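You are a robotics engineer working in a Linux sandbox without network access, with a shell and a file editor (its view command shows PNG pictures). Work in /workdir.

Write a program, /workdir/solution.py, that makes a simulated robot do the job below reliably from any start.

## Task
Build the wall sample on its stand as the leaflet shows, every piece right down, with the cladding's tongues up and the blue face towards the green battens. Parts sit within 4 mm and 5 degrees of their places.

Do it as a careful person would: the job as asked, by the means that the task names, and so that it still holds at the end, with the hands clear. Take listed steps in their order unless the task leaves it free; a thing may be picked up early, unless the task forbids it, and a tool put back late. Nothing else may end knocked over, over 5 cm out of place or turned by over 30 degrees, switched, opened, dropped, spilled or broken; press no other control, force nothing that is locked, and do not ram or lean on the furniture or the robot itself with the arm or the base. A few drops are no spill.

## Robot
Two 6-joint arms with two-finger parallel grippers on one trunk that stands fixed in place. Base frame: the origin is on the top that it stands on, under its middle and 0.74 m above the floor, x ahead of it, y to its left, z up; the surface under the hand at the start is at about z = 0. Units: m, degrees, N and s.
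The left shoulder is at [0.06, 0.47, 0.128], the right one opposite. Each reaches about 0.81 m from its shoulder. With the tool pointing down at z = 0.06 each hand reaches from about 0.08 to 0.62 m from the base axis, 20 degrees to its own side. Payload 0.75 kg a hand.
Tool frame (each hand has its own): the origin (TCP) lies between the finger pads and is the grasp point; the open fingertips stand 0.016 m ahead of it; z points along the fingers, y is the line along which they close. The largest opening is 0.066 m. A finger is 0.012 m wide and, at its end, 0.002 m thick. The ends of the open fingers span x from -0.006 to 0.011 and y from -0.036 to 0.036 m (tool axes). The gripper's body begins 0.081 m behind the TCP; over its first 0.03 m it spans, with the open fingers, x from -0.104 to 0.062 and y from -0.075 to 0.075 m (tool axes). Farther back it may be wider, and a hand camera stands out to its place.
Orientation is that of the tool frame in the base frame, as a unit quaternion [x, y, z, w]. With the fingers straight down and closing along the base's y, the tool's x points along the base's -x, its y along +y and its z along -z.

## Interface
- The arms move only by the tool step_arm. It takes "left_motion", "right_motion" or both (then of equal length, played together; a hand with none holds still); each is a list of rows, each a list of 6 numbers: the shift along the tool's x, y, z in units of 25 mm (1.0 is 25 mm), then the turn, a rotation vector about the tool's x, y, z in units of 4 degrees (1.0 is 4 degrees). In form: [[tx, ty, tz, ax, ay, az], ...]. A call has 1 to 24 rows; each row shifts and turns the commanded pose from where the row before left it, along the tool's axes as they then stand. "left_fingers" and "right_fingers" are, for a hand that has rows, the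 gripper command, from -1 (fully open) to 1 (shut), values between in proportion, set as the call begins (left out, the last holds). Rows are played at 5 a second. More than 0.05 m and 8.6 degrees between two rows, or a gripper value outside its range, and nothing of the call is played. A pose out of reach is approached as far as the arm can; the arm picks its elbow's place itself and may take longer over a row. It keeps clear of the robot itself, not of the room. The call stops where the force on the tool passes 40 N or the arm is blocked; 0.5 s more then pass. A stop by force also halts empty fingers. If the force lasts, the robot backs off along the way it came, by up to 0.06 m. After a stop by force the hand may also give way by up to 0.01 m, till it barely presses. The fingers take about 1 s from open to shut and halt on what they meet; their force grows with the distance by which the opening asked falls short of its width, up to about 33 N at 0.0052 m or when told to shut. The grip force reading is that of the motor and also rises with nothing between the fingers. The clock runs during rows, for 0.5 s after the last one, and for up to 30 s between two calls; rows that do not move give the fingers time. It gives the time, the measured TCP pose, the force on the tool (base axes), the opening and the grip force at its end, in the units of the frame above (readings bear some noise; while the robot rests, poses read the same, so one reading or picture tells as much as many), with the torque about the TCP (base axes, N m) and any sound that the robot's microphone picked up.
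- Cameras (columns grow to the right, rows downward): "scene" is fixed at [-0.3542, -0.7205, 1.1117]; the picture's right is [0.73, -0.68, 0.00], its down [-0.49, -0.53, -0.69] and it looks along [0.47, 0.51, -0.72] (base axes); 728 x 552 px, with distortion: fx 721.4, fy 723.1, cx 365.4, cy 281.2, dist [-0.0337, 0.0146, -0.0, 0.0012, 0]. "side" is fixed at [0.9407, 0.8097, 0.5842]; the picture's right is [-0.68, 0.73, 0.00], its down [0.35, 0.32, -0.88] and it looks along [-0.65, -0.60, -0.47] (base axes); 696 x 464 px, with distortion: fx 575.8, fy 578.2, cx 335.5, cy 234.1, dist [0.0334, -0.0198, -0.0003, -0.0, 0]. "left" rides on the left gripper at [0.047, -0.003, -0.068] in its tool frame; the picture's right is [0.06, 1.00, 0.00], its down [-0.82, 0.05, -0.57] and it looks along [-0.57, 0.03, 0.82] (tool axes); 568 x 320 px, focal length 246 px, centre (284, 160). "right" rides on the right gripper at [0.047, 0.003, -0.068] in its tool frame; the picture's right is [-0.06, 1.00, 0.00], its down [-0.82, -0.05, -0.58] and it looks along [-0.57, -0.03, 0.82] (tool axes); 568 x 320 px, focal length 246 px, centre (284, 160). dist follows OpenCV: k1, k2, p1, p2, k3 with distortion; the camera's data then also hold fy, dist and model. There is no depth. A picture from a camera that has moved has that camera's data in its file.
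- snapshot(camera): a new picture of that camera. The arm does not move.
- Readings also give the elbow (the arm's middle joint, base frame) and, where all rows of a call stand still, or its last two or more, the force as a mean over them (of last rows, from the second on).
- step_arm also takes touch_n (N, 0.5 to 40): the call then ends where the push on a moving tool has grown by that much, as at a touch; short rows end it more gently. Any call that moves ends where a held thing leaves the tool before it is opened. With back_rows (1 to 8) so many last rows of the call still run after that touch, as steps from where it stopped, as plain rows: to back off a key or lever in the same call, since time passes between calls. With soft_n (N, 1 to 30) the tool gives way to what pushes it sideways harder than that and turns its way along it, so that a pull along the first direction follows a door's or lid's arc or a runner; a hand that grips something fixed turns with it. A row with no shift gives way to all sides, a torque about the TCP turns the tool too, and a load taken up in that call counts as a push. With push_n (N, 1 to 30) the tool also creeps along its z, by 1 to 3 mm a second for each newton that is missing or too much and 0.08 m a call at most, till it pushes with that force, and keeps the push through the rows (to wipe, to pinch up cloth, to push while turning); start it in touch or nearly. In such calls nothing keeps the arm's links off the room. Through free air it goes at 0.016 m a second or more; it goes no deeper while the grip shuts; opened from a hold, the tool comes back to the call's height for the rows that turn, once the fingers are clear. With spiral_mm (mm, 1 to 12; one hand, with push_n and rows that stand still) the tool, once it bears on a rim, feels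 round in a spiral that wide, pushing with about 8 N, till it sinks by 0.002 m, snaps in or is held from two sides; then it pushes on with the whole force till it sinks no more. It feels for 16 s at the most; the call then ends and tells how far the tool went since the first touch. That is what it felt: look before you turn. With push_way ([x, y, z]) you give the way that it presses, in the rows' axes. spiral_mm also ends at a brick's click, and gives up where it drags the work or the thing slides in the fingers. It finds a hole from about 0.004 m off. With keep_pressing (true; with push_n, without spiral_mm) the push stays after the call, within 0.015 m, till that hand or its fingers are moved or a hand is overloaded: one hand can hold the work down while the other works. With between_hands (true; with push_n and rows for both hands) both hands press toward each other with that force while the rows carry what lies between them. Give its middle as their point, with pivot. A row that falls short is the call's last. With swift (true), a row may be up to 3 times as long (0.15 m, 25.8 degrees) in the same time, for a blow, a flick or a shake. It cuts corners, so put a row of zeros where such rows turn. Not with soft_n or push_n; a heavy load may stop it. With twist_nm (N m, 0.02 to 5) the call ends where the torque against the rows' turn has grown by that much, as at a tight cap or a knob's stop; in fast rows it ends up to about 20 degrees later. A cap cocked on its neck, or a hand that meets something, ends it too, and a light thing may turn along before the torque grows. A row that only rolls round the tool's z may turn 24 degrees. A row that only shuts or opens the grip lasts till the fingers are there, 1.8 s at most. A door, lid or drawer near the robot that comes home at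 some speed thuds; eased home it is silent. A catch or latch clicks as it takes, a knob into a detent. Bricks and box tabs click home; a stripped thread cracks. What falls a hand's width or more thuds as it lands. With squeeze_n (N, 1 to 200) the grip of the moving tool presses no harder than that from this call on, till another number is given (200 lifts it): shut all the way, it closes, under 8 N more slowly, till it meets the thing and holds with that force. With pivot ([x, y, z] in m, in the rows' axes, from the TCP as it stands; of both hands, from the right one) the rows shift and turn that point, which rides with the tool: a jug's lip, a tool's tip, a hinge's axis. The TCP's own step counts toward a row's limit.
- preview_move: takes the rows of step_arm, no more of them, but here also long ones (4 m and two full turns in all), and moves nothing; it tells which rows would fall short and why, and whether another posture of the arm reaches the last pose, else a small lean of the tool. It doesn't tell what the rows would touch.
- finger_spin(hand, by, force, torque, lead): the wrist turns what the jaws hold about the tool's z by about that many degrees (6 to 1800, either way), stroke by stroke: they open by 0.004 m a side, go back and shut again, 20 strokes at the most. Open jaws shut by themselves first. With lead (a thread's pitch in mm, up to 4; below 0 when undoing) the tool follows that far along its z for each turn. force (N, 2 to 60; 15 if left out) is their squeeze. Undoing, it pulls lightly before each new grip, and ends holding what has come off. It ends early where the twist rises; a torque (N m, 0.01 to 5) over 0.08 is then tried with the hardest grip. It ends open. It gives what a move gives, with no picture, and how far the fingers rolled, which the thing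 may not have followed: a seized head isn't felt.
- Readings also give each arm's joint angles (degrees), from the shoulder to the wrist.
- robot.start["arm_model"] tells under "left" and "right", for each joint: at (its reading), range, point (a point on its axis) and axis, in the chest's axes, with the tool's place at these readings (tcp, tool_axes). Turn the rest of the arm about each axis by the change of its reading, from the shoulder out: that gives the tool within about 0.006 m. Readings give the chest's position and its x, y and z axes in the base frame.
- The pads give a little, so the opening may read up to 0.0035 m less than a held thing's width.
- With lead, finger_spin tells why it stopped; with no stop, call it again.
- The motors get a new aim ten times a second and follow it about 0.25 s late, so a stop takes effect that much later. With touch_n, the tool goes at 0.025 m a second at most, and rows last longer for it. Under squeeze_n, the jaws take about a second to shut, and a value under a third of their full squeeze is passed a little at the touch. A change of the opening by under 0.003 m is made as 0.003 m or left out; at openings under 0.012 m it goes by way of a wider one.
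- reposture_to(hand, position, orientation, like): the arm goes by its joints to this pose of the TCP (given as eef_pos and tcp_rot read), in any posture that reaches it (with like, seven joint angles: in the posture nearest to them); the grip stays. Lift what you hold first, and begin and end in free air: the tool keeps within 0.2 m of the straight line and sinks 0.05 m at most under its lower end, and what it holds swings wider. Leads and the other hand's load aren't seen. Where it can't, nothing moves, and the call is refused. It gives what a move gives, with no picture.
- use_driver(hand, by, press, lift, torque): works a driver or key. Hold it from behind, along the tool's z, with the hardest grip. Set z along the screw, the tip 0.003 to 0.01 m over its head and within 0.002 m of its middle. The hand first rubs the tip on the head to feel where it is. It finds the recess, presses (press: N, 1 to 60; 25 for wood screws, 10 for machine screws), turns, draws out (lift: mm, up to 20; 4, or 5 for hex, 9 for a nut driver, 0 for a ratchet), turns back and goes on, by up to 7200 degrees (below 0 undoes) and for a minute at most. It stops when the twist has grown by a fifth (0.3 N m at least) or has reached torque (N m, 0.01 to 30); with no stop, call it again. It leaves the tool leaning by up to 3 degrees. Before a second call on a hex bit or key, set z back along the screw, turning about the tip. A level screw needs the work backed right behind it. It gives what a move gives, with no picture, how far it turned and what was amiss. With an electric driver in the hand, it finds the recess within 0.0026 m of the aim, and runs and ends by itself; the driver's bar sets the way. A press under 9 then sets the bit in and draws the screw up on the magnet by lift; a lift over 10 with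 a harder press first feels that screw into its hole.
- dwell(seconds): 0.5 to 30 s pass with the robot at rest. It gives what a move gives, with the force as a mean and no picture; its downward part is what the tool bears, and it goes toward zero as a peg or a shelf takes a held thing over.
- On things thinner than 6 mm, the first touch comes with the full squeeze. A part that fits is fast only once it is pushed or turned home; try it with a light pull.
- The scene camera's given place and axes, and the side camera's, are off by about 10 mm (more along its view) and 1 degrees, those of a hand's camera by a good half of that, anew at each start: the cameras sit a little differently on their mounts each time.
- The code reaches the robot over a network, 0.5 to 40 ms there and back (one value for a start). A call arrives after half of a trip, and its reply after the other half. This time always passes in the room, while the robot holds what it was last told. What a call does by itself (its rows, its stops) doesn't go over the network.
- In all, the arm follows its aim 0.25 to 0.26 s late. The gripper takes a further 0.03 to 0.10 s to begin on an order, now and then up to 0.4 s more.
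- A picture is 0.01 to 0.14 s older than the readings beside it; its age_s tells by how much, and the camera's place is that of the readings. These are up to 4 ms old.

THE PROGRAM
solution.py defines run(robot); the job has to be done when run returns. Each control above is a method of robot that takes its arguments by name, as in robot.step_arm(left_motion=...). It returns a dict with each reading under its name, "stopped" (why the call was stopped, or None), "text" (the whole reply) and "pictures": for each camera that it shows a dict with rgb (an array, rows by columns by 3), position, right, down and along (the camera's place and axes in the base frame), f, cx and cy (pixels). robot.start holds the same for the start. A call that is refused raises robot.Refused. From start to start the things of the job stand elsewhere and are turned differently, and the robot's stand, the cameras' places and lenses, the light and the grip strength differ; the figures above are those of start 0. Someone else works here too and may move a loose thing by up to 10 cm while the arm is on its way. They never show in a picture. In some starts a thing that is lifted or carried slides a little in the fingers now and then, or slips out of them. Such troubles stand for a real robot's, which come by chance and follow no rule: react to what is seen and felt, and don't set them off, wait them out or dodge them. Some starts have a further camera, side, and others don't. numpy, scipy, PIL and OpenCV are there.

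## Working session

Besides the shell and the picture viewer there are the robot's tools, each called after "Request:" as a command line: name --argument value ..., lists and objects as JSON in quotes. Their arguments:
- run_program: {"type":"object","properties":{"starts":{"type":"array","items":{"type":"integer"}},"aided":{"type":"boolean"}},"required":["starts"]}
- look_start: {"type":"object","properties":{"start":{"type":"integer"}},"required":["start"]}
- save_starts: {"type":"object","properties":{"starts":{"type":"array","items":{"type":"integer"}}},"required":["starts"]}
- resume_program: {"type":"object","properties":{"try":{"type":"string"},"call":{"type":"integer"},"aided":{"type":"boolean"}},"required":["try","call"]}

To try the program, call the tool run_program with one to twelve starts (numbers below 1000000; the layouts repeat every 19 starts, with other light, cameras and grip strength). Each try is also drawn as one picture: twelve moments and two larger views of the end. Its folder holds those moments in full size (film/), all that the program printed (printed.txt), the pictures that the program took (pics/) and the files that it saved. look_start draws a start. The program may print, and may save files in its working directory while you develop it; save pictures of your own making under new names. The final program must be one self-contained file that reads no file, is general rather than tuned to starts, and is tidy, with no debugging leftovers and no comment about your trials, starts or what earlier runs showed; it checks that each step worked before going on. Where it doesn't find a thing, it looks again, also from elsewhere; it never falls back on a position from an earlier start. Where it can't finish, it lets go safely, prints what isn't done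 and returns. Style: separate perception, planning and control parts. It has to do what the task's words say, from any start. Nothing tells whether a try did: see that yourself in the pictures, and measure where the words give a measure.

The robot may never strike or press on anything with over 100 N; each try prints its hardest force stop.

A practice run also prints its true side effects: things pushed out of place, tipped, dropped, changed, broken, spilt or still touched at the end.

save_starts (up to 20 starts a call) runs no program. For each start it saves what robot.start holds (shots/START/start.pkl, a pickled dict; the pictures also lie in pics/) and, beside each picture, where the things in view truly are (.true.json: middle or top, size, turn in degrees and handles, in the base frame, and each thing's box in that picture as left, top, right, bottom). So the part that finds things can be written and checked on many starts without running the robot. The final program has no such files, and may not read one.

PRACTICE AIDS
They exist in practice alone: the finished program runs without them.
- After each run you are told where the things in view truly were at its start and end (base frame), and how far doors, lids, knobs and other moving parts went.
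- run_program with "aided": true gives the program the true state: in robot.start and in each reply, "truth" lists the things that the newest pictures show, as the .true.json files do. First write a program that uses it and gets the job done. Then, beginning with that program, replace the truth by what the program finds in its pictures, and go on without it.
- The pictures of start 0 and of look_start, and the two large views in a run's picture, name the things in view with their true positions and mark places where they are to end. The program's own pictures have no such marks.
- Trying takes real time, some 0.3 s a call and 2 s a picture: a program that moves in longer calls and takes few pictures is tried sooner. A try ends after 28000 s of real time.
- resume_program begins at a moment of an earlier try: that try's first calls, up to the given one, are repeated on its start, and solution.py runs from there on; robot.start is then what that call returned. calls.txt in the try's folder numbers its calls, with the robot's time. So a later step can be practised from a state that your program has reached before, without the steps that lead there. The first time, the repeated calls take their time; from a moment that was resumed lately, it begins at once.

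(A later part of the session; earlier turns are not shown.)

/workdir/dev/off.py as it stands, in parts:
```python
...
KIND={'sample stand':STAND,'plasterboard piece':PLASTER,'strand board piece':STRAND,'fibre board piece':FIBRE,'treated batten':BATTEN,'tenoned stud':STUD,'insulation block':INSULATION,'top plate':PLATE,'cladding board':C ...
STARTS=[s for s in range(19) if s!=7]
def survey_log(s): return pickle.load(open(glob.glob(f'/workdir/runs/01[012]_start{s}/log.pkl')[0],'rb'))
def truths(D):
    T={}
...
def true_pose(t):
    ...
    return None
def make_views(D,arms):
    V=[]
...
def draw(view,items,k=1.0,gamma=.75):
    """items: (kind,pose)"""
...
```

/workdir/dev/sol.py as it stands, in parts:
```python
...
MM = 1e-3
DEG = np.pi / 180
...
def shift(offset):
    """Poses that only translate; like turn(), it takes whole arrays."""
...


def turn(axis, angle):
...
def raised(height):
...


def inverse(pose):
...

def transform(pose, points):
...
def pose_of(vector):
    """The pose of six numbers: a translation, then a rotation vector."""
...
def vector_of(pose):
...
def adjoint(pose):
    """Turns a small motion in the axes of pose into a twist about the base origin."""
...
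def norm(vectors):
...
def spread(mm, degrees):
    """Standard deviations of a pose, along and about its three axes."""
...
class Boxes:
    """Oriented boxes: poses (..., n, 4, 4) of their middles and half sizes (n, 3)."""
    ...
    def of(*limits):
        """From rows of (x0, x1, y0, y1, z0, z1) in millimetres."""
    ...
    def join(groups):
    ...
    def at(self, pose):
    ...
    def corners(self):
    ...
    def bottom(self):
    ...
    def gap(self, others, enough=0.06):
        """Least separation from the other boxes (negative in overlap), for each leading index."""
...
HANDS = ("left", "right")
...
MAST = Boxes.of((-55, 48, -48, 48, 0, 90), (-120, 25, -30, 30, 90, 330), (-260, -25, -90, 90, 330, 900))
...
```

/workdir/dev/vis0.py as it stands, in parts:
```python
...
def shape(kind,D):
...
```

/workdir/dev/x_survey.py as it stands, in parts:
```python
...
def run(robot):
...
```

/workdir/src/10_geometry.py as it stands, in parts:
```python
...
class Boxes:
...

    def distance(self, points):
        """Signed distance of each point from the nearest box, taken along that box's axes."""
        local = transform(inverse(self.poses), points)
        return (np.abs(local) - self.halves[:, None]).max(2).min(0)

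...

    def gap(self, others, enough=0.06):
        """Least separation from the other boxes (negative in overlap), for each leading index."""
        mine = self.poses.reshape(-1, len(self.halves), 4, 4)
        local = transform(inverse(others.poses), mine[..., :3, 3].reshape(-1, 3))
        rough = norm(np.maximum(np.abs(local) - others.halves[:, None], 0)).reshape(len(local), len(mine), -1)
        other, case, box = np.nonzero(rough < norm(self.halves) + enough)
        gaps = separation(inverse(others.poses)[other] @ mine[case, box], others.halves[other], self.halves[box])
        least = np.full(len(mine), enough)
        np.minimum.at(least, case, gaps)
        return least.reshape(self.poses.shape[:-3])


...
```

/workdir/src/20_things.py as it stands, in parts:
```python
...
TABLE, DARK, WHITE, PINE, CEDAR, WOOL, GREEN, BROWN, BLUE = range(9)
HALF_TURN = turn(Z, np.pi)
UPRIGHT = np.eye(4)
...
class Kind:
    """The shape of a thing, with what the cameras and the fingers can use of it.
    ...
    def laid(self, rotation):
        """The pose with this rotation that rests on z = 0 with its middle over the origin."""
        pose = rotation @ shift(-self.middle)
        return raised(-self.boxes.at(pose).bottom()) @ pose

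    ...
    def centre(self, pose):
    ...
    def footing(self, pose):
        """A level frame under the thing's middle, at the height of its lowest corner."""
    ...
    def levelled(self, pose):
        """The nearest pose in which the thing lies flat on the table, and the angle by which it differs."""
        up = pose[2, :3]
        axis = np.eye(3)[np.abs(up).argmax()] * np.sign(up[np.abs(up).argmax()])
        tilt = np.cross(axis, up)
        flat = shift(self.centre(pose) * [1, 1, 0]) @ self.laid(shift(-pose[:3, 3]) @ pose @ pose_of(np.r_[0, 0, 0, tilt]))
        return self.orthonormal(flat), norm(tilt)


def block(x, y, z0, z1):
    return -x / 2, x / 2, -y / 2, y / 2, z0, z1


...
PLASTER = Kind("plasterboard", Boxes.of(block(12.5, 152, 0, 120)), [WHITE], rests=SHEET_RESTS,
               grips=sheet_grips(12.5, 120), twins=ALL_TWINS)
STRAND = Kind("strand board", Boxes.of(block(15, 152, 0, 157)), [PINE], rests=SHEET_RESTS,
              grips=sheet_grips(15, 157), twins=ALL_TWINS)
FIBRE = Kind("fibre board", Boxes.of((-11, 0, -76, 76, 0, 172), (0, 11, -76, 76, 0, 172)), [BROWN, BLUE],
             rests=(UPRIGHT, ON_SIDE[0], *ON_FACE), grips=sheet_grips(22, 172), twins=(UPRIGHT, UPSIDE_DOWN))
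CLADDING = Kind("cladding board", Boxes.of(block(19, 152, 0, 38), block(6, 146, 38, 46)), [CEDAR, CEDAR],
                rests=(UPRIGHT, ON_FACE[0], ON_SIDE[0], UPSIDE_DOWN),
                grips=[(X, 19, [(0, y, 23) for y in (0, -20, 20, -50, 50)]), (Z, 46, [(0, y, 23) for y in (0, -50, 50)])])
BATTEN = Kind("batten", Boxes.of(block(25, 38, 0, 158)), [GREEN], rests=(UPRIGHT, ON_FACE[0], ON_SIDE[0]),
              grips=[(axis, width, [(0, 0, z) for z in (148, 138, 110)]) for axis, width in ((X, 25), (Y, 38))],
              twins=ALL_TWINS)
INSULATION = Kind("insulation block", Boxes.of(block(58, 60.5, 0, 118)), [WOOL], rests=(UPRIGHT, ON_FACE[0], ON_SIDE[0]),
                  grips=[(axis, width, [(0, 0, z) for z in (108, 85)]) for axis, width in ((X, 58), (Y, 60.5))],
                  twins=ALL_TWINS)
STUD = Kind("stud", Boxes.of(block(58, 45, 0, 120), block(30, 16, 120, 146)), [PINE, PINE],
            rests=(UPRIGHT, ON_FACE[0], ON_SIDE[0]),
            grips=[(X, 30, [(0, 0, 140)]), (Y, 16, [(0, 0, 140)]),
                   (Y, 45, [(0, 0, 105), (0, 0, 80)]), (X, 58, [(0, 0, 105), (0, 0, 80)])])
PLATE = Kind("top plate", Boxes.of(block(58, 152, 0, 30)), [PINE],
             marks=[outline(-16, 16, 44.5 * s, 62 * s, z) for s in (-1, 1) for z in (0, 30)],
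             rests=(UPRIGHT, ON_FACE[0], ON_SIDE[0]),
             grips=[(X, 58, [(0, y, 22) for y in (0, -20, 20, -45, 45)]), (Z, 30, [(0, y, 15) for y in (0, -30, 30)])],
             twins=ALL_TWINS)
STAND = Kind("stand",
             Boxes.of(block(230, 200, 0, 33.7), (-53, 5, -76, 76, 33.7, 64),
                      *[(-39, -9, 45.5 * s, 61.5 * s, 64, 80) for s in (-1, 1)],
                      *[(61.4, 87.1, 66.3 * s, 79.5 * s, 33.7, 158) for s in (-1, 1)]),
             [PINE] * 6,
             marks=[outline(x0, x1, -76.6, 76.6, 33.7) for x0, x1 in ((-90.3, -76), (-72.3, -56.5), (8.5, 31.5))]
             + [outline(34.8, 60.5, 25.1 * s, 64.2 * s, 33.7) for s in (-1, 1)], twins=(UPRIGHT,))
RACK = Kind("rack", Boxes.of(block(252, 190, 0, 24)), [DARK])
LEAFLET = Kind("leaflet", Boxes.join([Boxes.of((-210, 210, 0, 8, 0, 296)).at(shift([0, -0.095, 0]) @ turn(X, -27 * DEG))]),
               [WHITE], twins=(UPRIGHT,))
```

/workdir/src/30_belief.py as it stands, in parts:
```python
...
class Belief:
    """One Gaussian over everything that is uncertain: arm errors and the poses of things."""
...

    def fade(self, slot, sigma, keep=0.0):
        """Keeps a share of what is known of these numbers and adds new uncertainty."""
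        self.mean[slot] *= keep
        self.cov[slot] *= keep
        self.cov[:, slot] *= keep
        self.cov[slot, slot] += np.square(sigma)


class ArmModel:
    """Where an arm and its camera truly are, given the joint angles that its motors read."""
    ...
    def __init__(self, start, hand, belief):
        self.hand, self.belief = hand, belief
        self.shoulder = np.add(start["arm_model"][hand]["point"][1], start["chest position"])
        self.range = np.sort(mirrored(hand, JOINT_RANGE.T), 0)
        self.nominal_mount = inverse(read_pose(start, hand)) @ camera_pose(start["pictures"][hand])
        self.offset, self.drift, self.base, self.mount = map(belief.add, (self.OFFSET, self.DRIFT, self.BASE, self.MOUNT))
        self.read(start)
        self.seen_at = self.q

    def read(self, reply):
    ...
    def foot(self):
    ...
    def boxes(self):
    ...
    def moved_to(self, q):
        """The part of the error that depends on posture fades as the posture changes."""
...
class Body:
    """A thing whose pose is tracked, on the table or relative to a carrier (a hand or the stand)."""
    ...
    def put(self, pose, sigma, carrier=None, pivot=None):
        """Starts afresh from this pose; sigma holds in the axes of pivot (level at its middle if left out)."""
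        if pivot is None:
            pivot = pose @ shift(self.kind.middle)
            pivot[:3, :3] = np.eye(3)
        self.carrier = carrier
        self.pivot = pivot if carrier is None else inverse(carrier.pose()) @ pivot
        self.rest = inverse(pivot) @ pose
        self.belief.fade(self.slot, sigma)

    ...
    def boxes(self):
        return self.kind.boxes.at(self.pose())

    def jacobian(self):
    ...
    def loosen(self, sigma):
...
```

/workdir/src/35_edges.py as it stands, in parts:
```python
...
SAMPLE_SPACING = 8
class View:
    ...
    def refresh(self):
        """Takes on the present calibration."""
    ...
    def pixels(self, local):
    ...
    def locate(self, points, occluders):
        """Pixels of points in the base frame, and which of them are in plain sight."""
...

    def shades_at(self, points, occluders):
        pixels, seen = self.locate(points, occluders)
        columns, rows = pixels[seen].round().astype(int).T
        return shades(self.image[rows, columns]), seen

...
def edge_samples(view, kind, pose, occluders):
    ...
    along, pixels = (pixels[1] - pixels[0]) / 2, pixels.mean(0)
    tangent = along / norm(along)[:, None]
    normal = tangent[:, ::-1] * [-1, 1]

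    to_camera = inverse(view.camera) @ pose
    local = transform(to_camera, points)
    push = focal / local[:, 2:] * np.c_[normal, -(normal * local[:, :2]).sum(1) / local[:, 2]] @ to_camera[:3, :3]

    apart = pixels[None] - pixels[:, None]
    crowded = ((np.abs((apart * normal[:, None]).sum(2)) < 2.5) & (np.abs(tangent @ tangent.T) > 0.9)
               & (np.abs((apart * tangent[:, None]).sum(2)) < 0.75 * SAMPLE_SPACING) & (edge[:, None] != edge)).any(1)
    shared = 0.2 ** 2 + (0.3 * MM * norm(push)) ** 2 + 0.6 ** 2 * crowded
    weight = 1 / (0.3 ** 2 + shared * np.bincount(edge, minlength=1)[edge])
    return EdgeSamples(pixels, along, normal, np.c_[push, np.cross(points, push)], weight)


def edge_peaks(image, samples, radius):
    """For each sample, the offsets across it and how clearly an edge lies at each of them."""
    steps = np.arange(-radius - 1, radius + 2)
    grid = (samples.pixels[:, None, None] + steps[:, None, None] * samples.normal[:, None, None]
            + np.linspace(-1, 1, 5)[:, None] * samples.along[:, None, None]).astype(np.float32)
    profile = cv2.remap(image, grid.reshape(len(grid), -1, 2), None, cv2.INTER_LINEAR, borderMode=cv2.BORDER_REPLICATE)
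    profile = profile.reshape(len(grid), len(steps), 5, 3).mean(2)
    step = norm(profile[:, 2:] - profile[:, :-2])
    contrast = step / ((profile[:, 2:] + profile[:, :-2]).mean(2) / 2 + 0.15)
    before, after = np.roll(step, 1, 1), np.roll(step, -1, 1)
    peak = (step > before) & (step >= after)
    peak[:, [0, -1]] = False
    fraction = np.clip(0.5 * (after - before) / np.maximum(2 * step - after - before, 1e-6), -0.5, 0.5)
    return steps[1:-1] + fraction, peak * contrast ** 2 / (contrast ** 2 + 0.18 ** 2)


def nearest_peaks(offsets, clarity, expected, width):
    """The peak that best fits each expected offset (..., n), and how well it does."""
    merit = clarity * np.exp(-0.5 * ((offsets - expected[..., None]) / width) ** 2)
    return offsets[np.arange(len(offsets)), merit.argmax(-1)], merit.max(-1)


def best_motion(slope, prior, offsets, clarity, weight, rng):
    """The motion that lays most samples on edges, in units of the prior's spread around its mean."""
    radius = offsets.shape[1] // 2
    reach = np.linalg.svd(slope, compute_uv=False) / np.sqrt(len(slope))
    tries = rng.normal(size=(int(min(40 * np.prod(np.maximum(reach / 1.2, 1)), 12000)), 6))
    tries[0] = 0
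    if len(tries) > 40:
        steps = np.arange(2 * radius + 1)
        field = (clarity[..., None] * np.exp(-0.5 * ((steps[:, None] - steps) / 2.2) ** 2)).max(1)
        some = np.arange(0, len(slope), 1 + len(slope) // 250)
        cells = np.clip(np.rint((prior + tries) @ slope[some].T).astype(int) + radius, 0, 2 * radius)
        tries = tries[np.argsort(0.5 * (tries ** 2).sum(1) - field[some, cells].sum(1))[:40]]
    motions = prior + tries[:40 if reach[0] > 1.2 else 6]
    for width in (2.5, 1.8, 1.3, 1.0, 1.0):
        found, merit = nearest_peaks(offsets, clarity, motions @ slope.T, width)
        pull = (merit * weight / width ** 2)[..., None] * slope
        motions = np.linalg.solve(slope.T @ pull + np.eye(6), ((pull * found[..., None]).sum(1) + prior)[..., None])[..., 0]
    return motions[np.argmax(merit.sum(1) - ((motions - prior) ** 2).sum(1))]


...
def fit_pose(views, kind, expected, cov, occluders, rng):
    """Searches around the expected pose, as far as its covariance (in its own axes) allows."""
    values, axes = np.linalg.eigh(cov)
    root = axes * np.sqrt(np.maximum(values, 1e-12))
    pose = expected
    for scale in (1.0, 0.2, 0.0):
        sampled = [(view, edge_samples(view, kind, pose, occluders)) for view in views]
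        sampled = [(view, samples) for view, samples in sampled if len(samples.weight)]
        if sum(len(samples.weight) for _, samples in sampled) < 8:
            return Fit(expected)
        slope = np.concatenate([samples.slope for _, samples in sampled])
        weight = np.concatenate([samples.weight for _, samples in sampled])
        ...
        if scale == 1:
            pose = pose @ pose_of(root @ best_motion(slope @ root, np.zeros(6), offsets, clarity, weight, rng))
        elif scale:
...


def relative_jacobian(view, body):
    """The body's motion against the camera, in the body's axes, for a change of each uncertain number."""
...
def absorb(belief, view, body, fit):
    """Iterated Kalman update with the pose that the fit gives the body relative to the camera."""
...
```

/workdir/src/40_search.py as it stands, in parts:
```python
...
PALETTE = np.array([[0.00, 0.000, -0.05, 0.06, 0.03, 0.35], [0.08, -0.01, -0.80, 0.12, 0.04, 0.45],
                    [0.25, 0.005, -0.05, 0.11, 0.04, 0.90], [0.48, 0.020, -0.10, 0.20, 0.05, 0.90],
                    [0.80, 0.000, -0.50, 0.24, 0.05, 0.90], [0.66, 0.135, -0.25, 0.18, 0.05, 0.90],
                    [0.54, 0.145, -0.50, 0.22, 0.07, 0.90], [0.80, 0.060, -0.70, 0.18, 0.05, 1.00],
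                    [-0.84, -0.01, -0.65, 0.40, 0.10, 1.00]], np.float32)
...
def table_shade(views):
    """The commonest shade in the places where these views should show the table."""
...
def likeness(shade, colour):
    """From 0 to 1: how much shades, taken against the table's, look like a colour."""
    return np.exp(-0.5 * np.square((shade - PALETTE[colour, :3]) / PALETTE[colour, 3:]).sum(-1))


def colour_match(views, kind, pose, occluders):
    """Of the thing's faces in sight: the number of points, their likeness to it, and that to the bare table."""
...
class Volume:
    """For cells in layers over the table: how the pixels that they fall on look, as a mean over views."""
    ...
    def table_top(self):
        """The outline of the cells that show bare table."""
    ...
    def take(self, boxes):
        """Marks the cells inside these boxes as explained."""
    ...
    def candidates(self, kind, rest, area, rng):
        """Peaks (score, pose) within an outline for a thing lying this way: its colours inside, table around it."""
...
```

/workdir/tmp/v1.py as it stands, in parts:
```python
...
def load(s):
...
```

```bash
cd /workdir && python3 - <<'E'
p='/workdir/src/20_things.py';s=open(p).read()
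i=s.index('        up = pose[2, :3]');j=s.index('def block(')
s=s[:i]+'''        up = pose[2, :3]
        axis = np.sign(up) * (np.arange(3) == np.abs(up).argmax())
        angle = np.arccos(min(axis @ up, 1))
        rotation = shift(-pose[:3, 3]) @ pose @ pose_of(np.r_[0, 0, 0, np.cross(axis, up) / np.sinc(angle / np.pi)])
        return shift(self.centre(pose) * [1, 1, 0]) @ self.laid(rotation), angle


'''+s[j:]
i=s.index('RACK = Kind')
s=s[:i]+'''RACK = Kind("rack", Boxes.of(block(252, 190, 0, 24)), [DARK])
RACK_SLOTS = [side @ shift(np.array([x, 0, 6]) * MM) for side in (UPRIGHT, HALF_TURN) for x in (94, 34, -26)]
LEAFLET = Kind("leaflet", Boxes.of((-210, 210, 0, 6, 0, 299)).at(shift([0, -0.095, 0]) @ turn(X, -26 * DEG)), [WHITE],
               twins=(UPRIGHT,), bulk=[(-205, 205, -40, 97, 0, 110), (-205, 205, 15, 75, 110, 220)])
SHEETS = (FIBRE, STRAND, PLASTER)


'''
s=s.replace('''        pose = rotation @ shift(-self.middle)
        return raised(-self.boxes.at(pose).bottom()) @ pose''','''        pose = rotation @ shift(-self.middle)
        return raised(-self.solid.at(pose).bottom()) @ pose''')
open(p,'w').write(s)
p='/workdir/src/30_belief.py';s=open(p).read()
s=s.replace('''        self.read(start)
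        self.seen_at = self.q
''','''        self.read(start)
        self.seen_at, self.table_shade = self.q, None
''')
s=s.replace('''        """Starts afresh from this pose; sigma holds in the axes of pivot (level at its middle if left out)."""
        if pivot is None:
            pivot = pose @ shift(self.kind.middle)
            pivot[:3, :3] = np.eye(3)
''','''        """Starts afresh from this pose; sigma holds in the axes of pivot (the thing's footing if left out)."""
        pivot = self.kind.footing(pose) if pivot is None else pivot
''')
s=s.replace('''        return self.kind.boxes.at(self.pose())
''','''        return self.kind.solid.at(self.pose())
''')
open(p,'w').write(s)
E
cat > src/45_scene.py <<'E'
# ---- The scene -----------------------------------------------------------------------

LOOSE_PARTS = [INSULATION, PLATE] + [STUD] * 2 + [BATTEN] * 2 + [CLADDING] * 3
FLAT, ASKEW = spread([5, 5, 0.3], [0.15, 0.15, 4]), spread([5, 5, 3], [3, 3, 4])
NUDGE = spread([6, 6, 0], [0, 0, 5])
GOOD_FIT = 0.4


def local_cov(kind, pose, sigma):
    """The covariance, in a thing's own axes, of errors with this spread about its footing."""
    axes = adjoint(inverse(pose) @ kind.footing(pose))
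    return axes * sigma ** 2 @ axes.T


class Scene:
    """What is known of the arms and the things, kept up to date from the hand cameras."""

    def __init__(self, start):
        self.belief, self.rng = Belief(), np.random.default_rng(0)
        self.arms = {hand: ArmModel(start, hand, self.belief) for hand in HANDS}
        self.bodies = []
        self.missing = [STAND, LEAFLET, RACK, *SHEETS, *LOOSE_PARTS]
        self.table = None

    def other(self, arm):
        return self.arms["left" if arm.hand == "right" else "right"]

    def all_of(self, kind):
        return [body for body in self.bodies if body.kind is kind]

    def things(self, *left_out):
        return Boxes.join([MAST] + [body.boxes() for body in self.bodies if body not in left_out])

    def obstacles(self, arm, *left_out):
        other = self.other(arm)
        held = [body for body in self.bodies if body.carrier is arm]
        return Boxes.join([self.things(*held, *left_out), other.boxes(), other.foot()])

    def lose(self, body):
        self.bodies.remove(body)
        self.missing.append(body.kind)

    # Tracking

    def track(self, view, body, extra=None):
        """Fits a body in one view, within what is known of it and an extra spread."""
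        slope = relative_jacobian(view, body)
        cov = slope @ self.belief.cov @ slope.T
        if extra is not None:
            axes = adjoint(inverse(body.rest))
            cov = cov + axes * extra ** 2 @ axes.T
        return fit_pose([view], body.kind, body.pose(), cov, self.things(body), self.rng)

    def observe(self, view, bodies):
        """Refines the poses of these bodies; gives the fit of each one that the view shows well enough."""
        view.arm.moved_to(view.q)
        view.refresh()
        fits = {}
        for body in bodies:
            fit = self.track(view, body)
            if fit.count >= 15 and fit.quality > GOOD_FIT:
                absorb(self.belief, view, body, fit)
                fits[body] = fit
        return fits

    def is_gone(self, views, body):
        count, _, bare = colour_match(views, body.kind, body.pose(), self.things(body))
        return count >= 10 and bare > 0.4

    # Finding

    def calibrate(self, views):
        """Finds the stand while the arms are still uncalibrated, and calibrates them on it."""
        for arm in self.arms.values():
            arm.table_shade = table_shade([view for view in views if view.arm is arm])
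        volume = Volume(views)
        trials = []
        for _, pose in sorted(volume.candidates(STAND, UPRIGHT, volume.table_top(), self.rng), key=lambda c: -c[0])[:8]:
            stand = Body(STAND, self.belief, pose, FLAT * [3, 3, 1, 1, 1, 1.5])
            known = self.belief.mean.copy(), self.belief.cov.copy()
            order = sorted(views, key=lambda view: -view.share_seen(STAND, pose, MAST))
            quality = sum(fit.quality for view in order[:4] for fit in self.observe(view, [stand]).values())
            trials.append((quality, stand.pose()))
            self.belief.mean, self.belief.cov = known
            self.belief.drop(stand.slot)
        quality, pose = max(trials, key=lambda trial: trial[0], default=(0, None))
        if quality > 3 * GOOD_FIT:
            stand = self.add(STAND, pose)
            stand.loosen(NUDGE)
            for view in sorted(views, key=lambda view: -view.share_seen(STAND, pose, MAST)):
                self.observe(view, [stand])

    def search(self, views):
        """Looks for the missing things in these views, the large ones first, and refines those found."""
        for view in views:
            view.refresh()
        volume, before = Volume(views), list(self.bodies)
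        if self.table is None:
            self.table = volume.table_top()
        for group in ([STAND, LEAFLET, RACK], SHEETS, LOOSE_PARTS):
            for sigma in (spread([5, 5, 2], [2, 2, 9]), spread(9, [8, 8, 12])):
                for body in self.bodies:
                    volume.take(body.boxes())
                found = [match for kind in dict.fromkeys(group) if kind in self.missing
                         for match in self.matches(kind, views, volume, sigma)]
                for _, kind, pose in sorted(found, key=lambda match: -match[0]):
                    if kind in self.missing and kind.boxes.at(pose).gap(self.things(*self.all_of(RACK))) > -0.006:
                        self.add(kind, pose)
        for view in views:
            self.observe(view, [body for body in self.bodies if body not in before])

    def matches(self, kind, views, volume, sigma):
        """(merit, kind, pose) for the likely places where a thing of this kind fits the views."""
        proposals = [found for rest in kind.rests for found in volume.candidates(kind, rest, self.table, self.rng)]
        best = max((score for score, _ in proposals), default=0)
        proposals = [(pose, sigma) for score, pose in sorted(proposals, key=lambda p: -p[0])[:12 * self.missing.count(kind)]
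                     if score > best - 0.35]
        if kind in SHEETS:
            for rack in self.all_of(RACK):
                slots = [rack.pose() @ slot for slot in RACK_SLOTS]
                proposals += [(slot @ side @ turn(Y, lean), spread([2, 2, 0.5], [2, 2, 1])) for slot in slots
                              for side, lean in ((UPRIGHT, 0), (HALF_TURN, 0), (UPRIGHT, 0.12), (UPRIGHT, -0.12))]
        things = self.things()
        for pose, sigma in proposals:
            chosen = sorted(views, key=lambda view: -view.share_seen(kind, pose, things))[:6]
            fit = fit_pose(chosen, kind, pose, local_cov(kind, pose, sigma), things, self.rng)
            _, alike, bare = colour_match(chosen, kind, fit.pose, things)
            merit = fit.quality * np.sqrt(alike) * (1 - 2 * bare) * min(fit.count / 60, 1)
            if merit > 0.25:
                yield merit, kind, fit.pose

    def add(self, kind, pose):
        flat, tilt = kind.levelled(pose)
        lies_flat = tilt < 3 * DEG and abs(kind.centre(pose)[2] - kind.centre(flat)[2]) < 0.003
        body = Body(kind, self.belief, *((flat, FLAT) if lies_flat else (pose, ASKEW)))
        self.missing.remove(kind)
        self.bodies.append(body)
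        return body


E
python3 - <<'E'
p='/workdir/src/30_belief.py';s=open(p).read()
s=s.replace('''    def fade(self''','''    def drop(self, slot):
        """Takes back the numbers that were added last."""
        self.mean, self.cov = self.mean[:slot[0]], self.cov[:slot[0], :slot[0]]

    def fade(self''',1)
open(p,'w').write(s)
p='/workdir/src/35_edges.py';s=open(p).read()
s=s.replace('''    def shades_at(self''','''    def share_seen(self, kind, pose, occluders):
        """How much of a thing is in sight, weighted by its nearness."""
        return self.locate(transform(pose, kind.skin), occluders)[1].mean() / norm(kind.centre(pose) - self.camera[:3, 3])

    def shades_at(self''',1)
open(p,'w').write(s)
E
cat > tmp/s2.py <<'E'
import sys;sys.path[:0]=['/workdir/dev','/workdir/tmp']
from off import *
def work(s):
    D=survey_log(s);t0=time.time();S=Scene(D['start']);V=make_views(D,S.arms);log=[]
    m0=S.matches
    def m(*a):
        for x in m0(*a): log.append(x);yield x
    S.matches=m
    S.calibrate(V);t1=time.time();S.search(V);out=f'{s} {t1-t0:.0f}s {time.time()-t1:.0f}s miss {[k.name for k in S.missing]} '
    T=truths(D);st=[t for t in T if t['name']=='sample stand'][0];C=S.all_of(STAND)[0].pose()@inverse(true_pose(st));out+=f'off {vector_of(C)[[0,1,5]]/[MM,MM,DEG]}\n   '
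    for b in S.bodies:
        p=inverse(C)@b.pose();c=b.kind.solid.at(p).corners().reshape(-1,3)
        cc=b.kind.centre(p) if b.kind is not STAND else p[:3,3]
        if b.kind is RACK: d=0
        else: d=min(norm(cc[:2]-np.array(t['centre'][:2])) for t in T if KIND[t['name']] is b.kind)/MM
        def same(q): return any(norm(vector_of(inverse(b.pose()@tw)@q)*[1,1,1,.05,.05,.05])<.012 for tw in b.kind.twins)
        good=max([x for x,k,q in log if k is b.kind and same(q)]+[0]);bad=max([x for x,k,q in log if norm(k.centre(q)-b.kind.centre(b.pose()))<.03 and not(k is b.kind and same(q))]+[0])
        tilt=b.kind.levelled(b.pose())[1]/DEG
        out+=f"{b.kind.name[:4]}{'!!' if d>6 else ''} {d:.0f} {good:.2f}/{bad:.2f}{f' t{tilt:.0f}' if tilt>1 else ''}, "
    pickle.dump((S,V),open(f'/workdir/tmp/scene{s}.pkl','wb')) if 0 else None
    return out,[draw(v,[(b.kind,b.pose()) for b in S.bodies]) for v in V]
if __name__=='__main__':
    from multiprocessing import Pool
    R=Pool(2).map(work,list(map(int,sys.argv[1:])) or STARTS,1)
    for o,_ in R: print(o)
    pickle.dump([r[1] for r in R],open('tmp/ims.pkl','wb'))
E
python3 tmp/s2.py 0 3 13 14
```

```text
0 22s 59s miss ['rack', 'plasterboard'] off [-3.2  -0.33  0.71]
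   stan 0 0.00/0.00, leaf!! 6 0.49/0.00 t3, fibr 2 0.50/0.00, stra!! 506 0.25/0.00, top  3 0.67/0.47, batt 2 0.59/0.00, clad 2 0.53/0.53, batt 2 0.49/0.29, stud 2 0.49/0.27, insu 3 0.46/0.41, clad 3 0.46/0.40, clad 2 0.44/0.43, stud 3 0.42/0.00, 
3 23s 67s miss ['rack', 'plasterboard'] off [ 1.37 -0.26 -0.54]
   stan 0 0.00/0.00, leaf!! 9 0.44/0.34 t4, fibr 1 0.48/0.00, stra 4 0.48/0.40 t3, top  0 0.62/0.47, batt 2 0.61/0.26, stud 1 0.56/0.30, stud 1 0.54/0.26, clad 0 0.53/0.53, clad 1 0.53/0.50, clad 1 0.50/0.45, insu 1 0.49/0.44, batt 1 0.00/0.40 t11, 
13 22s 74s miss [] off [-2.33 -1.8   0.54]
   stan 0 0.00/0.00, leaf!! 8 0.46/0.00 t4, rack 0 0.28/0.00, stra 2 0.57/0.00, fibr 2 0.55/0.00, plas 2 0.55/0.00, batt 4 0.66/0.29, top  1 0.64/0.35, batt 4 0.62/0.28, stud!! 14 0.61/0.00, insu 3 0.59/0.54, stud 2 0.54/0.27, clad 1 0.53/0.48, clad 1 0.52/0.46, clad 3 0.49/0.48, 
14 22s 75s miss [] off [8.67 0.1  1.17]
   stan 0 0.00/0.00, leaf!! 17 0.25/0.00, rack 0 0.27/0.00, fibr 0 0.56/0.28, plas 0 0.45/0.00, stra 1 0.43/0.00, batt 1 0.59/0.38, clad 1 0.52/0.45 t3, insu 2 0.50/0.46, clad 1 0.49/0.48, stud 3 0.48/0.00, stud 1 0.46/0.00, clad 2 0.44/0.39, batt 1 0.63/0.37, top  3 0.52/0.30, 
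```

```bash
cd /workdir && cat > tmp/s3.py <<'E'
import sys;sys.path[:0]=['/workdir/dev','/workdir/tmp']
from off import *
from v1 import load
from scipy.optimize import minimize
L=[load(s) for s in (0,3,9,14,15)]
for D,B,arms,V,items in L:
    for h in HANDS: arms[h].table_shade=table_shade([v for v in V if v.arm.hand==h])
rng=np.random.default_rng(0)
def q(kind0,kind,sig):
    Q=[];P=[]
    for D,B,arms,V,items in L:
        p=[p for k,p in items if k is kind0][0];occ=Boxes.join([MAST]+[k.boxes.at(b) for k,b in items if k is not kind0])
        vs=sorted(V,key=lambda v:-v.share_seen(kind,p,occ))[:10]
        f=fit_pose(vs,kind,p,local_cov(kind,p,sig),occ,rng);Q.append(f.quality);P.append(vector_of(inverse(p)@f.pose)/spread(1,1))
    return np.mean(Q),np.array(Q),np.mean(P,0),colour_match(vs,kind,f.pose,occ)
for w,h,t in [(420,299,6),(420,297,3),(420,302,3),(420,306,3),(424,302,3),(416,294,3)]:
    k=Kind('l',Boxes.of((-w/2,w/2,0,t,0,h)).at(shift([0,-.095,0])@turn(X,-26*DEG)),[WHITE]);print(w,h,t,*q(LEAFLET,k,spread([5,5,1],[2,.3,1])))
for x,y,z in [(252,190,24),(250,190,24),(248,188,24),(250,186,24),(250,190,22),(250,190,26)]:
    k=Kind('l',Boxes.of(block(x,y,0,z)),[DARK]);print(x,y,z,*q(RACK,k,spread([3,3,.3],[.1,.1,1])))
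E
python3 tmp/s3.py
```

```text
420 299 6 0.4966827531218293 [0.57 0.43 0.5  0.41 0.57] [-2.19  2.17  1.63 -0.85  0.04  0.45] (98, np.float32(0.6859386), np.float32(0.028907182))
420 297 3 0.4969512347157245 [0.56 0.46 0.49 0.42 0.55] [-0.28  1.84  1.17 -0.87 -0.73 -0.19] (129, np.float32(0.6409369), np.float32(0.057118483))
420 302 3 0.4929333094274413 [0.57 0.45 0.49 0.41 0.56] [-1.94  2.28  0.7  -0.84  0.01  0.42] (129, np.float32(0.6306882), np.float32(0.050813187))
420 306 3 0.4738862386461767 [0.56 0.42 0.48 0.4  0.5 ] [-1.89  2.47  0.74 -0.73 -0.08  0.38] (129, np.float32(0.61704445), np.float32(0.048217405))
424 302 3 0.49018548667691764 [0.57 0.43 0.49 0.41 0.54] [-2.9   2.02  0.88 -0.9  -0.03  0.34] (132, np.float32(0.6148336), np.float32(0.07118989))
416 294 3 0.4853479926719366 [0.55 0.48 0.46 0.39 0.54] [-0.79  1.4   1.97 -0.72 -0.27 -0.03] (129, np.float32(0.6608261), np.float32(0.035927404))
252 190 24 0.5309215182314674 [0.54 0.54 0.57 0.6  0.41] [-0.29  0.06  0.42  0.02 -0.   -0.04] (93, np.float32(0.67441654), np.float32(0.15573464))
250 190 24 0.5627497778935375 [0.57 0.57 0.6  0.63 0.45] [-0.66  0.09  0.26  0.02  0.03 -0.01] (94, np.float32(0.6755749), np.float32(0.1441734))
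248 188 24 0.5092392121588976 [0.49 0.54 0.53 0.59 0.4 ] [-1.07  0.1   0.12  0.03  0.09 -0.05] (95, np.float32(0.6891308), np.float32(0.12609054))
250 186 24 0.48373702440271255 [0.5  0.48 0.49 0.54 0.42] [-0.75  0.2   0.32  0.05  0.06 -0.02] (94, np.float32(0.68147373), np.float32(0.1244925))
250 190 22 0.5424861197779818 [0.54 0.55 0.59 0.61 0.42] [-0.83  0.14  0.78  0.04  0.06 -0.03] (94, np.float32(0.6550779), np.float32(0.14012805))
250 190 26 0.5492290885539853 [0.57 0.54 0.57 0.62 0.45] [-0.63 -0.03 -0.39  0.    0.02 -0.01] (90, np.float32(0.6801833), np.float32(0.14476307))
```

```bash
cd /workdir && python3 - <<'E'
p='/workdir/src/20_things.py';s=open(p).read()
s=s.replace("block(252, 190, 0, 24)","block(250, 190, 0, 24)").replace("(94, 34, -26)","(95, 35, -25)")
s=s.replace("(-210, 210, 0, 6, 0, 299)).at(shift([0, -0.095, 0]) @ turn(X, -26 * DEG))","(-210, 210, 0, 4, 2, 299)).at(shift([0, -0.094, 0]) @ turn(X, -27 * DEG))")
open(p,'w').write(s)
p='/workdir/src/45_scene.py';s=open(p).read()
s=s.replace("(1 - 2 * bare) * min(fit.count / 60, 1)","min(1.3 - 2.5 * bare, 1) * min(fit.count / 60, 1)").replace("if merit > 0.25:","if merit > (0.3 if kind.grips else 0.22):")
open(p,'w').write(s)
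E
cat > tmp/prof.py <<'E'
import sys;sys.path[:0]=['/workdir/dev','/workdir/tmp']
from s2 import *
import cProfile,pstats
cProfile.run('print(work(0)[0])','tmp/p.out');pstats.Stats('tmp/p.out').sort_stats('cumtime').print_stats(28)
E
python3 tmp/prof.py | cut -c1-150 | grep -v '^$' | head -40
```

```text
0 21s 71s miss [] off [-3.26 -0.12  0.69]
   stan 0 0.00/0.00, leaf 2 0.50/0.00, rack 0 0.24/0.00, fibr 1 0.52/0.00, stra 0 0.47/0.00 t8, plas 1 0.45/0.00 t1, top  3 0.67/0.40, batt 1 0.62/0.0
Sat Dec 26 09:43:07 2026    tmp/p.out
         5596093 function calls (5302507 primitive calls) in 94.251 seconds
   Ordered by: cumulative time
   List reduced from 527 to 28 due to restriction <28>
   ncalls  tottime  percall  cumtime  percall filename:lineno(function)
        1    0.000    0.000   94.279   94.279 {built-in method builtins.exec}
        1    0.003    0.003   94.279   94.279 <string>:1(<module>)
        1    0.012    0.012   94.276   94.276 /workdir/tmp/s2.py:3(work)
        1    0.004    0.004   71.325   71.325 /workdir/dev/sol.py:906(search)
       51    0.001    0.000   53.889    1.057 /workdir/tmp/s2.py:6(m)
       51    0.031    0.001   53.889    1.057 /workdir/dev/sol.py:925(matches)
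      660    0.555    0.001   49.533    0.075 /workdir/dev/sol.py:651(fit_pose)
     5068    3.882    0.001   21.356    0.004 /workdir/dev/sol.py:568(edge_samples)
        1    0.004    0.004   20.226   20.226 /workdir/dev/sol.py:885(calibrate)
      434    4.278    0.010   20.226    0.047 /workdir/dev/sol.py:621(best_motion)
       88    0.008    0.000   19.413    0.221 /workdir/dev/sol.py:867(observe)
    12420    1.552    0.000   17.326    0.001 /workdir/dev/sol.py:531(locate)
      452    0.035    0.000   16.172    0.036 /workdir/dev/sol.py:858(track)
        2    3.902    1.951   16.007    8.003 /workdir/dev/sol.py:744(__init__)
   151262   15.877    0.000   15.877    0.000 {method 'reduce' of 'numpy.ufunc' objects}
     4568   10.276    0.002   13.778    0.003 /workdir/dev/sol.py:615(nearest_peaks)
     9302    3.996    0.000   13.584    0.001 /workdir/dev/sol.py:135(hide)
       29    1.477    0.051   11.733    0.405 /workdir/dev/sol.py:775(candidates)
   142080    8.783    0.000    8.783    0.000 {scaleAdd}
1536/1440    0.008    0.000    8.456    0.006 {built-in method builtins.sum}
       16    0.000    0.000    8.444    0.528 /workdir/dev/sol.py:895(<genexpr>)
     4650    2.354    0.001    6.948    0.001 /workdir/dev/sol.py:599(edge_peaks)
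      920    3.907    0.004    6.782    0.007 /workdir/dev/sol.py:725(likeness)
    16283    0.115    0.000    6.239    0.000 {method 'max' of 'numpy.ndarray' objects}
    43541    0.118    0.000    5.299    0.000 {built-in method builtins.sorted}
     6076    0.085    0.000    5.164    0.001 /workdir/dev/sol.py:540(share_seen)
     5824    0.016    0.000    4.713    0.001 /workdir/dev/sol.py:938(<lambda>)
```

```bash
cd /workdir && python3 - <<'E'
p='/workdir/src/10_geometry.py';s=open(p).read()
i=s.index('    def distance(self, points):');j=s.index('    def gap(self')
s=s[:i]+'''    def local(self, points):
        """Coordinates (3, boxes, points) of points in the axes of each box."""
        to_local = inverse(self.poses).swapaxes(0, 1)[:3]
        return to_local[..., :3] @ points.T + to_local[..., 3:]

    def distance(self, points):
        """Signed distance of each point from the nearest box, taken along that box's axes."""
        return (np.abs(self.local(points)) - self.halves.T[..., None]).max(0).min(0)

    def hide(self, eye, points):
        """Which points the boxes hide from the eye."""
        start = self.local(points)
        ray = self.local(eye[None]) - start + 1e-12
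        middle, reach = -start / ray, self.halves.T[..., None] / np.abs(ray)
        enter, leave = (middle - reach).max(0), (middle + reach).min(0)
        return ((leave > np.maximum(enter, 0)) & (enter < 1)).any(0)

'''+s[j:]
s=s.replace('''        local = transform(inverse(others.poses), mine[..., :3, 3].reshape(-1, 3))
        rough = norm(np.maximum(np.abs(local) - others.halves[:, None], 0)).reshape(len(local), len(mine), -1)
        other, case, box = np.nonzero(rough < norm(self.halves) + enough)
''','''        outside = np.maximum(np.abs(others.local(mine[..., :3, 3].reshape(-1, 3))) - others.halves.T[..., None], 0)
        rough = np.square(outside).sum(0).reshape(len(others.halves), len(mine), len(self.halves))
        other, case, box = np.nonzero(rough < (norm(self.halves) + enough) ** 2)
''')
open(p,'w').write(s)
p='/workdir/src/35_edges.py';s=open(p).read()
s=s.replace('''    """For each sample, the offsets across it and how clearly an edge lies at each of them."""''','''    """For each sample, the offsets across it at which the picture has its clearest edges, and their clarity."""''')
s=s.replace('''    profile = profile.reshape(len(grid), len(steps), 5, 3).mean(2)
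    step = norm(profile[:, 2:] - profile[:, :-2])
    contrast = step / ((profile[:, 2:] + profile[:, :-2]).mean(2) / 2 + 0.15)
''','''    profile = np.ascontiguousarray(profile.reshape(len(grid), len(steps), 5, 3).transpose(2, 3, 0, 1)).mean(0)
    step = np.sqrt(np.square(profile[..., 2:] - profile[..., :-2]).sum(0))
    contrast = step / ((profile[..., 2:] + profile[..., :-2]).mean(0) / 2 + 0.15)
''')
s=s.replace('''    return steps[1:-1] + fraction, peak * contrast ** 2 / (contrast ** 2 + 0.18 ** 2)
''','''    clarity = peak * contrast ** 2 / (contrast ** 2 + 0.18 ** 2)
    clearest = np.arange(len(grid))[:, None], np.argsort(-clarity, 1)[:, :3 + radius // 4]
    return (steps[1:-1] + fraction)[clearest].astype(np.float32), clarity[clearest]
''')
s=s.replace('''    merit = clarity * np.exp(-0.5 * ((offsets - expected[..., None]) / width) ** 2)
    return offsets[np.arange(len(offsets)), merit.argmax(-1)], merit.max(-1)
''','''    merit = np.log(clarity + 1e-9) - np.square(offsets - expected[..., None].astype(np.float32)) / (2 * width ** 2)
    best = merit.argmax(-1)
    return offsets[np.arange(len(offsets)), best], np.exp(np.take_along_axis(merit, best[..., None], -1)[..., 0])
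''')
s=s.replace("def best_motion(slope, prior, offsets, clarity, weight, rng):","def best_motion(slope, offsets, clarity, weight, rng):")
s=s.replace('''in units of the prior's spread around its mean."""
    radius = offsets.shape[1] // 2
''','''in units of the prior's spread."""
    radius = int(np.abs(offsets).max()) + 6
''')
s=s.replace('''        steps = np.arange(2 * radius + 1)
        field = (clarity[..., None] * np.exp(-0.5 * ((steps[:, None] - steps) / 2.2) ** 2)).max(1)
        some = np.arange(0, len(slope), 1 + len(slope) // 250)
        cells = np.clip(np.rint((prior + tries) @ slope[some].T).astype(int) + radius, 0, 2 * radius)
        tries = tries[np.argsort(0.5 * (tries ** 2).sum(1) - field[some, cells].sum(1))[:40]]
    motions = prior + tries[:40 if reach[0] > 1.2 else 6]
''','''        some = np.arange(0, len(slope), 1 + len(slope) // 250)
        field = nearest_peaks(offsets[some], clarity[some], np.arange(-radius, radius + 1)[:, None], 2.2)[1]
        cells = np.clip(np.rint(tries @ slope[some].T).astype(int) + radius, 0, 2 * radius)
        tries = tries[np.argsort(0.5 * (tries ** 2).sum(1) - field[cells, np.arange(len(some))].sum(1))[:40]]
    motions = tries[:40 if reach[0] > 1.2 else 6]
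''')
s=s.replace("((pull * found[..., None]).sum(1) + prior)[..., None])[..., 0]","(found[:, None] @ pull).swapaxes(1, 2))[..., 0]")
s=s.replace("((motions - prior) ** 2).sum(1))]","(motions ** 2).sum(1))]").replace("best_motion(slope @ root, np.zeros(6), offsets","best_motion(slope @ root, offsets")
s=s.replace('''    apart = pixels[None] - pixels[:, None]
    crowded = ((np.abs((apart * normal[:, None]).sum(2)) < 2.5) & (np.abs(tangent @ tangent.T) > 0.9)
               & (np.abs((apart * tangent[:, None]).sum(2)) < 0.75 * SAMPLE_SPACING) & (edge[:, None] != edge)).any(1)
''','''    across, lengthwise = (np.abs(axis @ pixels.T - (axis * pixels).sum(1)[:, None]) for axis in (normal, tangent))
    crowded = ((across < 2.5) & (lengthwise < 0.75 * SAMPLE_SPACING) & (np.abs(tangent @ tangent.T) > 0.9)
               & (edge[:, None] != edge)).any(1)
''')
open(p,'w').write(s)
p='/workdir/src/40_search.py';s=open(p).read()
s=s.replace("np.exp(-0.5 * np.square((shade - PALETTE[colour, :3]) / PALETTE[colour, 3:]).sum(-1))","np.exp(-0.5 * sum(np.square((shade[..., i] - PALETTE[colour, i]) / PALETTE[colour, 3 + i]) for i in range(3)))")
open(p,'w').write(s)
E
python3 tmp/s2.py 2>&1 | cut -c1-330
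```

```text
0 13s 37s miss [] off [-3.25 -0.25  0.7 ]
   stan 0 0.00/0.00, leaf 4 0.47/0.00 t3, rack 0 0.25/0.00, plas 1 0.59/0.00 t1, fibr 1 0.53/0.00, stra 1 0.48/0.00 t8, top  3 0.68/0.44, batt 2 0.61/0.00, clad 2 0.55/0.53 t1, batt 2 0.53/0.36, stud 2 0.48/0.00, insu 3 0.46/0.41, clad 2 0.45/0.42, clad 2 0.44/0.44, stud 3 0.42/0.00, 
1 13s 38s miss [] off [ 0.51  1.7  -0.38]
   stan 0 0.00/0.00, leaf 3 0.47/0.00, rack 0 0.36/0.00, plas 3 0.56/0.00, fibr 2 0.56/0.00, stra 4 0.53/0.00, top  3 0.67/0.50, insu 3 0.61/0.52, batt 5 0.61/0.32, stud 2 0.60/0.34, stud 1 0.59/0.33, clad 2 0.59/0.57, batt 4 0.57/0.00, clad 1 0.56/0.54, clad 3 0.49/0.49, 
2 11s 28s miss [] off [ 4.54 -1.66  0.03]
   stan 0 0.00/0.00, leaf 1 0.39/0.23, rack 0 0.30/0.00, fibr 0 0.56/0.00, plas 0 0.53/0.00, stra 1 0.52/0.00 t8, top  1 0.66/0.31, batt 1 0.64/0.31, batt 1 0.60/0.00, clad 0 0.56/0.55 t1, clad 0 0.54/0.53, stud 0 0.54/0.32, insu 0 0.53/0.47, stud 1 0.51/0.00, clad 0 0.50/0.48, 
3 13s 31s miss [] off [ 1.25  0.01 -0.55]
   stan 0 0.00/0.00, leaf 6 0.45/0.00 t4, rack 0 0.26/0.00, fibr 1 0.54/0.31, plas 1 0.54/0.00, stra 1 0.52/0.00, top  0 0.62/0.00, batt 2 0.61/0.32, stud 1 0.56/0.31, clad 0 0.54/0.53, stud 1 0.54/0.00, clad 1 0.53/0.52, clad 1 0.52/0.51, insu 1 0.51/0.44, batt!! 6 0.00/0.32 t11, 
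4 9s 34s miss [] off [ 0.27  0.71 -0.14]
   stan 0 0.00/0.00, leaf 2 0.42/0.00 t2, rack 0 0.29/0.00, plas 1 0.59/0.00, fibr 2 0.58/0.00, stra 2 0.49/0.00, top  1 0.62/0.33, batt 2 0.60/0.37, insu 1 0.57/0.52, clad 1 0.48/0.48 t1, clad 0 0.44/0.43 t4, clad 1 0.43/0.42, stud 1 0.41/0.00, stud 1 0.38/0.00, batt 2 0.54/0.00, 
5 10s 32s miss ['rack', 'strand board', 'plasterboard'] off [-3.77  0.04 -0.12]
   stan 0 0.00/0.00, leaf 4 0.39/0.00 t3, fibr 1 0.34/0.00, top  2 0.62/0.42, clad 0 0.48/0.46, insu 2 0.47/0.44, batt 3 0.47/0.00, clad 0 0.46/0.45, stud 2 0.46/0.00, clad 1 0.46/0.46, batt 2 0.45/0.37, stud 2 0.38/0.00, 
6 9s 33s miss [] off [-3.57  3.44  0.42]
   stan 0 0.00/0.00, leaf!! 45 0.38/0.00, rack 0 0.24/0.00, fibr 0 0.56/0.00, plas 1 0.54/0.00, stra 1 0.47/0.00 t8, top  1 0.67/0.41, insu 0 0.59/0.53, batt 0 0.56/0.32, clad 0 0.54/0.52, stud 1 0.53/0.00, clad 1 0.53/0.50 t2, clad 0 0.52/0.51 t1, batt 1 0.52/0.00, stud 0 0.48/0.00, 
8 11s 31s miss [] off [ 5.78 -0.88  0.87]
   stan 0 0.00/0.00, leaf 2 0.40/0.31, rack 0 0.34/0.00, fibr 2 0.50/0.00, plas 2 0.50/0.00, stra 2 0.45/0.00, batt 3 0.70/0.00, top  3 0.64/0.42, batt 5 0.61/0.35, stud 1 0.60/0.00, clad 1 0.59/0.53 t1, insu 3 0.57/0.51, clad 1 0.55/0.50, stud 3 0.53/0.00, clad 1 0.50/0.49 t2, 
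9 10s 34s miss [] off [ 2.68 -0.47 -0.1 ]
   stan 0 0.00/0.00, leaf 2 0.39/0.00, rack 0 0.34/0.00, fibr 1 0.54/0.00, plas 1 0.50/0.00, stra 2 0.48/0.00, top  1 0.67/0.31, clad 1 0.59/0.54, clad 1 0.55/0.53, insu 1 0.55/0.47, batt 1 0.54/0.31, batt 2 0.52/0.00, stud 1 0.52/0.30, clad 0 0.49/0.48, stud 1 0.48/0.00, 
10 11s 42s miss [] off [0.95 0.05 0.17]
   stan 0 0.00/0.00, rack 0 0.30/0.00, leaf 2 0.29/0.29, plas 1 0.62/0.00, fibr 1 0.53/0.00, stra 2 0.49/0.00, top  2 0.61/0.00, batt 1 0.59/0.38, clad 1 0.52/0.49, insu 2 0.51/0.41, clad 2 0.50/0.50, clad 1 0.50/0.49, stud 1 0.42/0.00, stud 1 0.40/0.00, batt 2 0.56/0.34, 
11 12s 40s miss [] off [-1.72  2.13 -0.56]
   stan 0 0.00/0.00, leaf 5 0.46/0.00, rack 0 0.34/0.00, plas 2 0.57/0.00, fibr 2 0.54/0.00, stra 2 0.53/0.00, top  2 0.66/0.43, insu 3 0.62/0.52, clad 1 0.61/0.58, clad 2 0.60/0.53 t3, batt 3 0.60/0.31, batt 3 0.59/0.32, stud 3 0.57/0.36, clad 3 0.57/0.56, stud 2 0.47/0.00, 
12 12s 47s miss [] off [-2.32 -3.91  0.13]
   stan 0 0.00/0.00, leaf!! 6 0.39/0.00 t4, rack 0 0.31/0.00, fibr 1 0.58/0.00, stra 2 0.44/0.00 t8, plas 1 0.43/0.00, batt 1 0.62/0.37, clad 1 0.58/0.55 t2, batt 2 0.54/0.32, clad 1 0.50/0.47, insu 2 0.49/0.41, stud 1 0.48/0.00, stud 1 0.43/0.00, clad 1 0.42/0.38 t2, top  2 0.53/0.30, 
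13 10s 36s miss [] off [-2.34 -1.72  0.54]
   stan 0 0.00/0.00, rack 0 0.36/0.00, leaf 5 0.49/0.00 t3, stra 2 0.57/0.00, plas 2 0.56/0.00, fibr 2 0.55/0.00, batt 3 0.66/0.31, top  1 0.64/0.37, batt 4 0.62/0.00, stud!! 15 0.61/0.35, insu 2 0.59/0.54, stud 2 0.54/0.33, clad 1 0.52/0.47, clad 3 0.49/0.47, clad 1 0.48/0.00 t2, 
14 12s 44s miss [] off [ 8.76 -0.04  1.13]
   stan 0 0.00/0.00, leaf!! 7 0.40/0.00 t4, rack 0 0.34/0.00, plas 0 0.50/0.00, fibr 0 0.49/0.31, stra 0 0.44/0.00, batt 1 0.59/0.39, insu 2 0.52/0.47, stud 1 0.50/0.00, stud 2 0.49/0.00, clad 2 0.48/0.47, clad 2 0.48/0.43 t3, clad 2 0.47/0.46, batt 0 0.65/0.32, top  3 0.57/0.00, 
15 9s 47s miss [] off [ 0.96  5.31 -0.51]
   stan 0 0.00/0.00, leaf 1 0.47/0.00, rack 0 0.23/0.00, plas 2 0.47/0.00 t2, stra 2 0.44/0.00 t8, fibr 1 0.42/0.00, batt 2 0.56/0.00, insu 2 0.55/0.47, batt 2 0.52/0.00, stud 1 0.51/0.00, clad 2 0.50/0.49, clad 2 0.49/0.47, stud 1 0.44/0.00, clad 1 0.43/0.42, top  2 0.61/0.34, 
16 13s 41s miss [] off [ 0.26  0.7  -0.43]
   stan 0 0.00/0.00, leaf 3 0.33/0.00, rack 0 0.31/0.00, plas 1 0.51/0.00, fibr 1 0.48/0.00, stra 1 0.40/0.00, batt 1 0.62/0.33, batt 1 0.55/0.00, clad 0 0.55/0.44 t1, clad 0 0.53/0.51 t1, top  1 0.52/0.00, stud 1 0.49/0.00, insu 1 0.48/0.42, stud 1 0.47/0.00, clad 1 0.40/0.40, 
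17 11s 46s miss [] off [ 0.79  1.94 -0.79]
   stan 0 0.00/0.00, leaf 1 0.49/0.00, rack 0 0.27/0.00, fibr 0 0.55/0.37, plas 1 0.51/0.00, stra 1 0.49/0.00 t8, top  1 0.69/0.00, batt 1 0.61/0.37, stud 0 0.56/0.31, insu 1 0.55/0.44, batt 1 0.54/0.00, stud 2 0.53/0.00, clad 0 0.52/0.49, clad 1 0.50/0.49, clad 0 0.44/0.39, 
18 12s 44s miss [] off [-0.78 -0.99  0.26]
   stan 0 0.00/0.00, leaf 4 0.00/0.33 t3, rack 0 0.32/0.00, fibr 0 0.48/0.00, stra 1 0.46/0.00, plas 1 0.44/0.00, top  4 0.64/0.00, batt 1 0.62/0.00, batt 1 0.59/0.34, stud 1 0.54/0.00, insu 3 0.54/0.46, stud 3 0.50/0.00, clad 2 0.49/0.48 t2, clad 1 0.48/0.47 t1, clad 2 0.45/0.43, 
```

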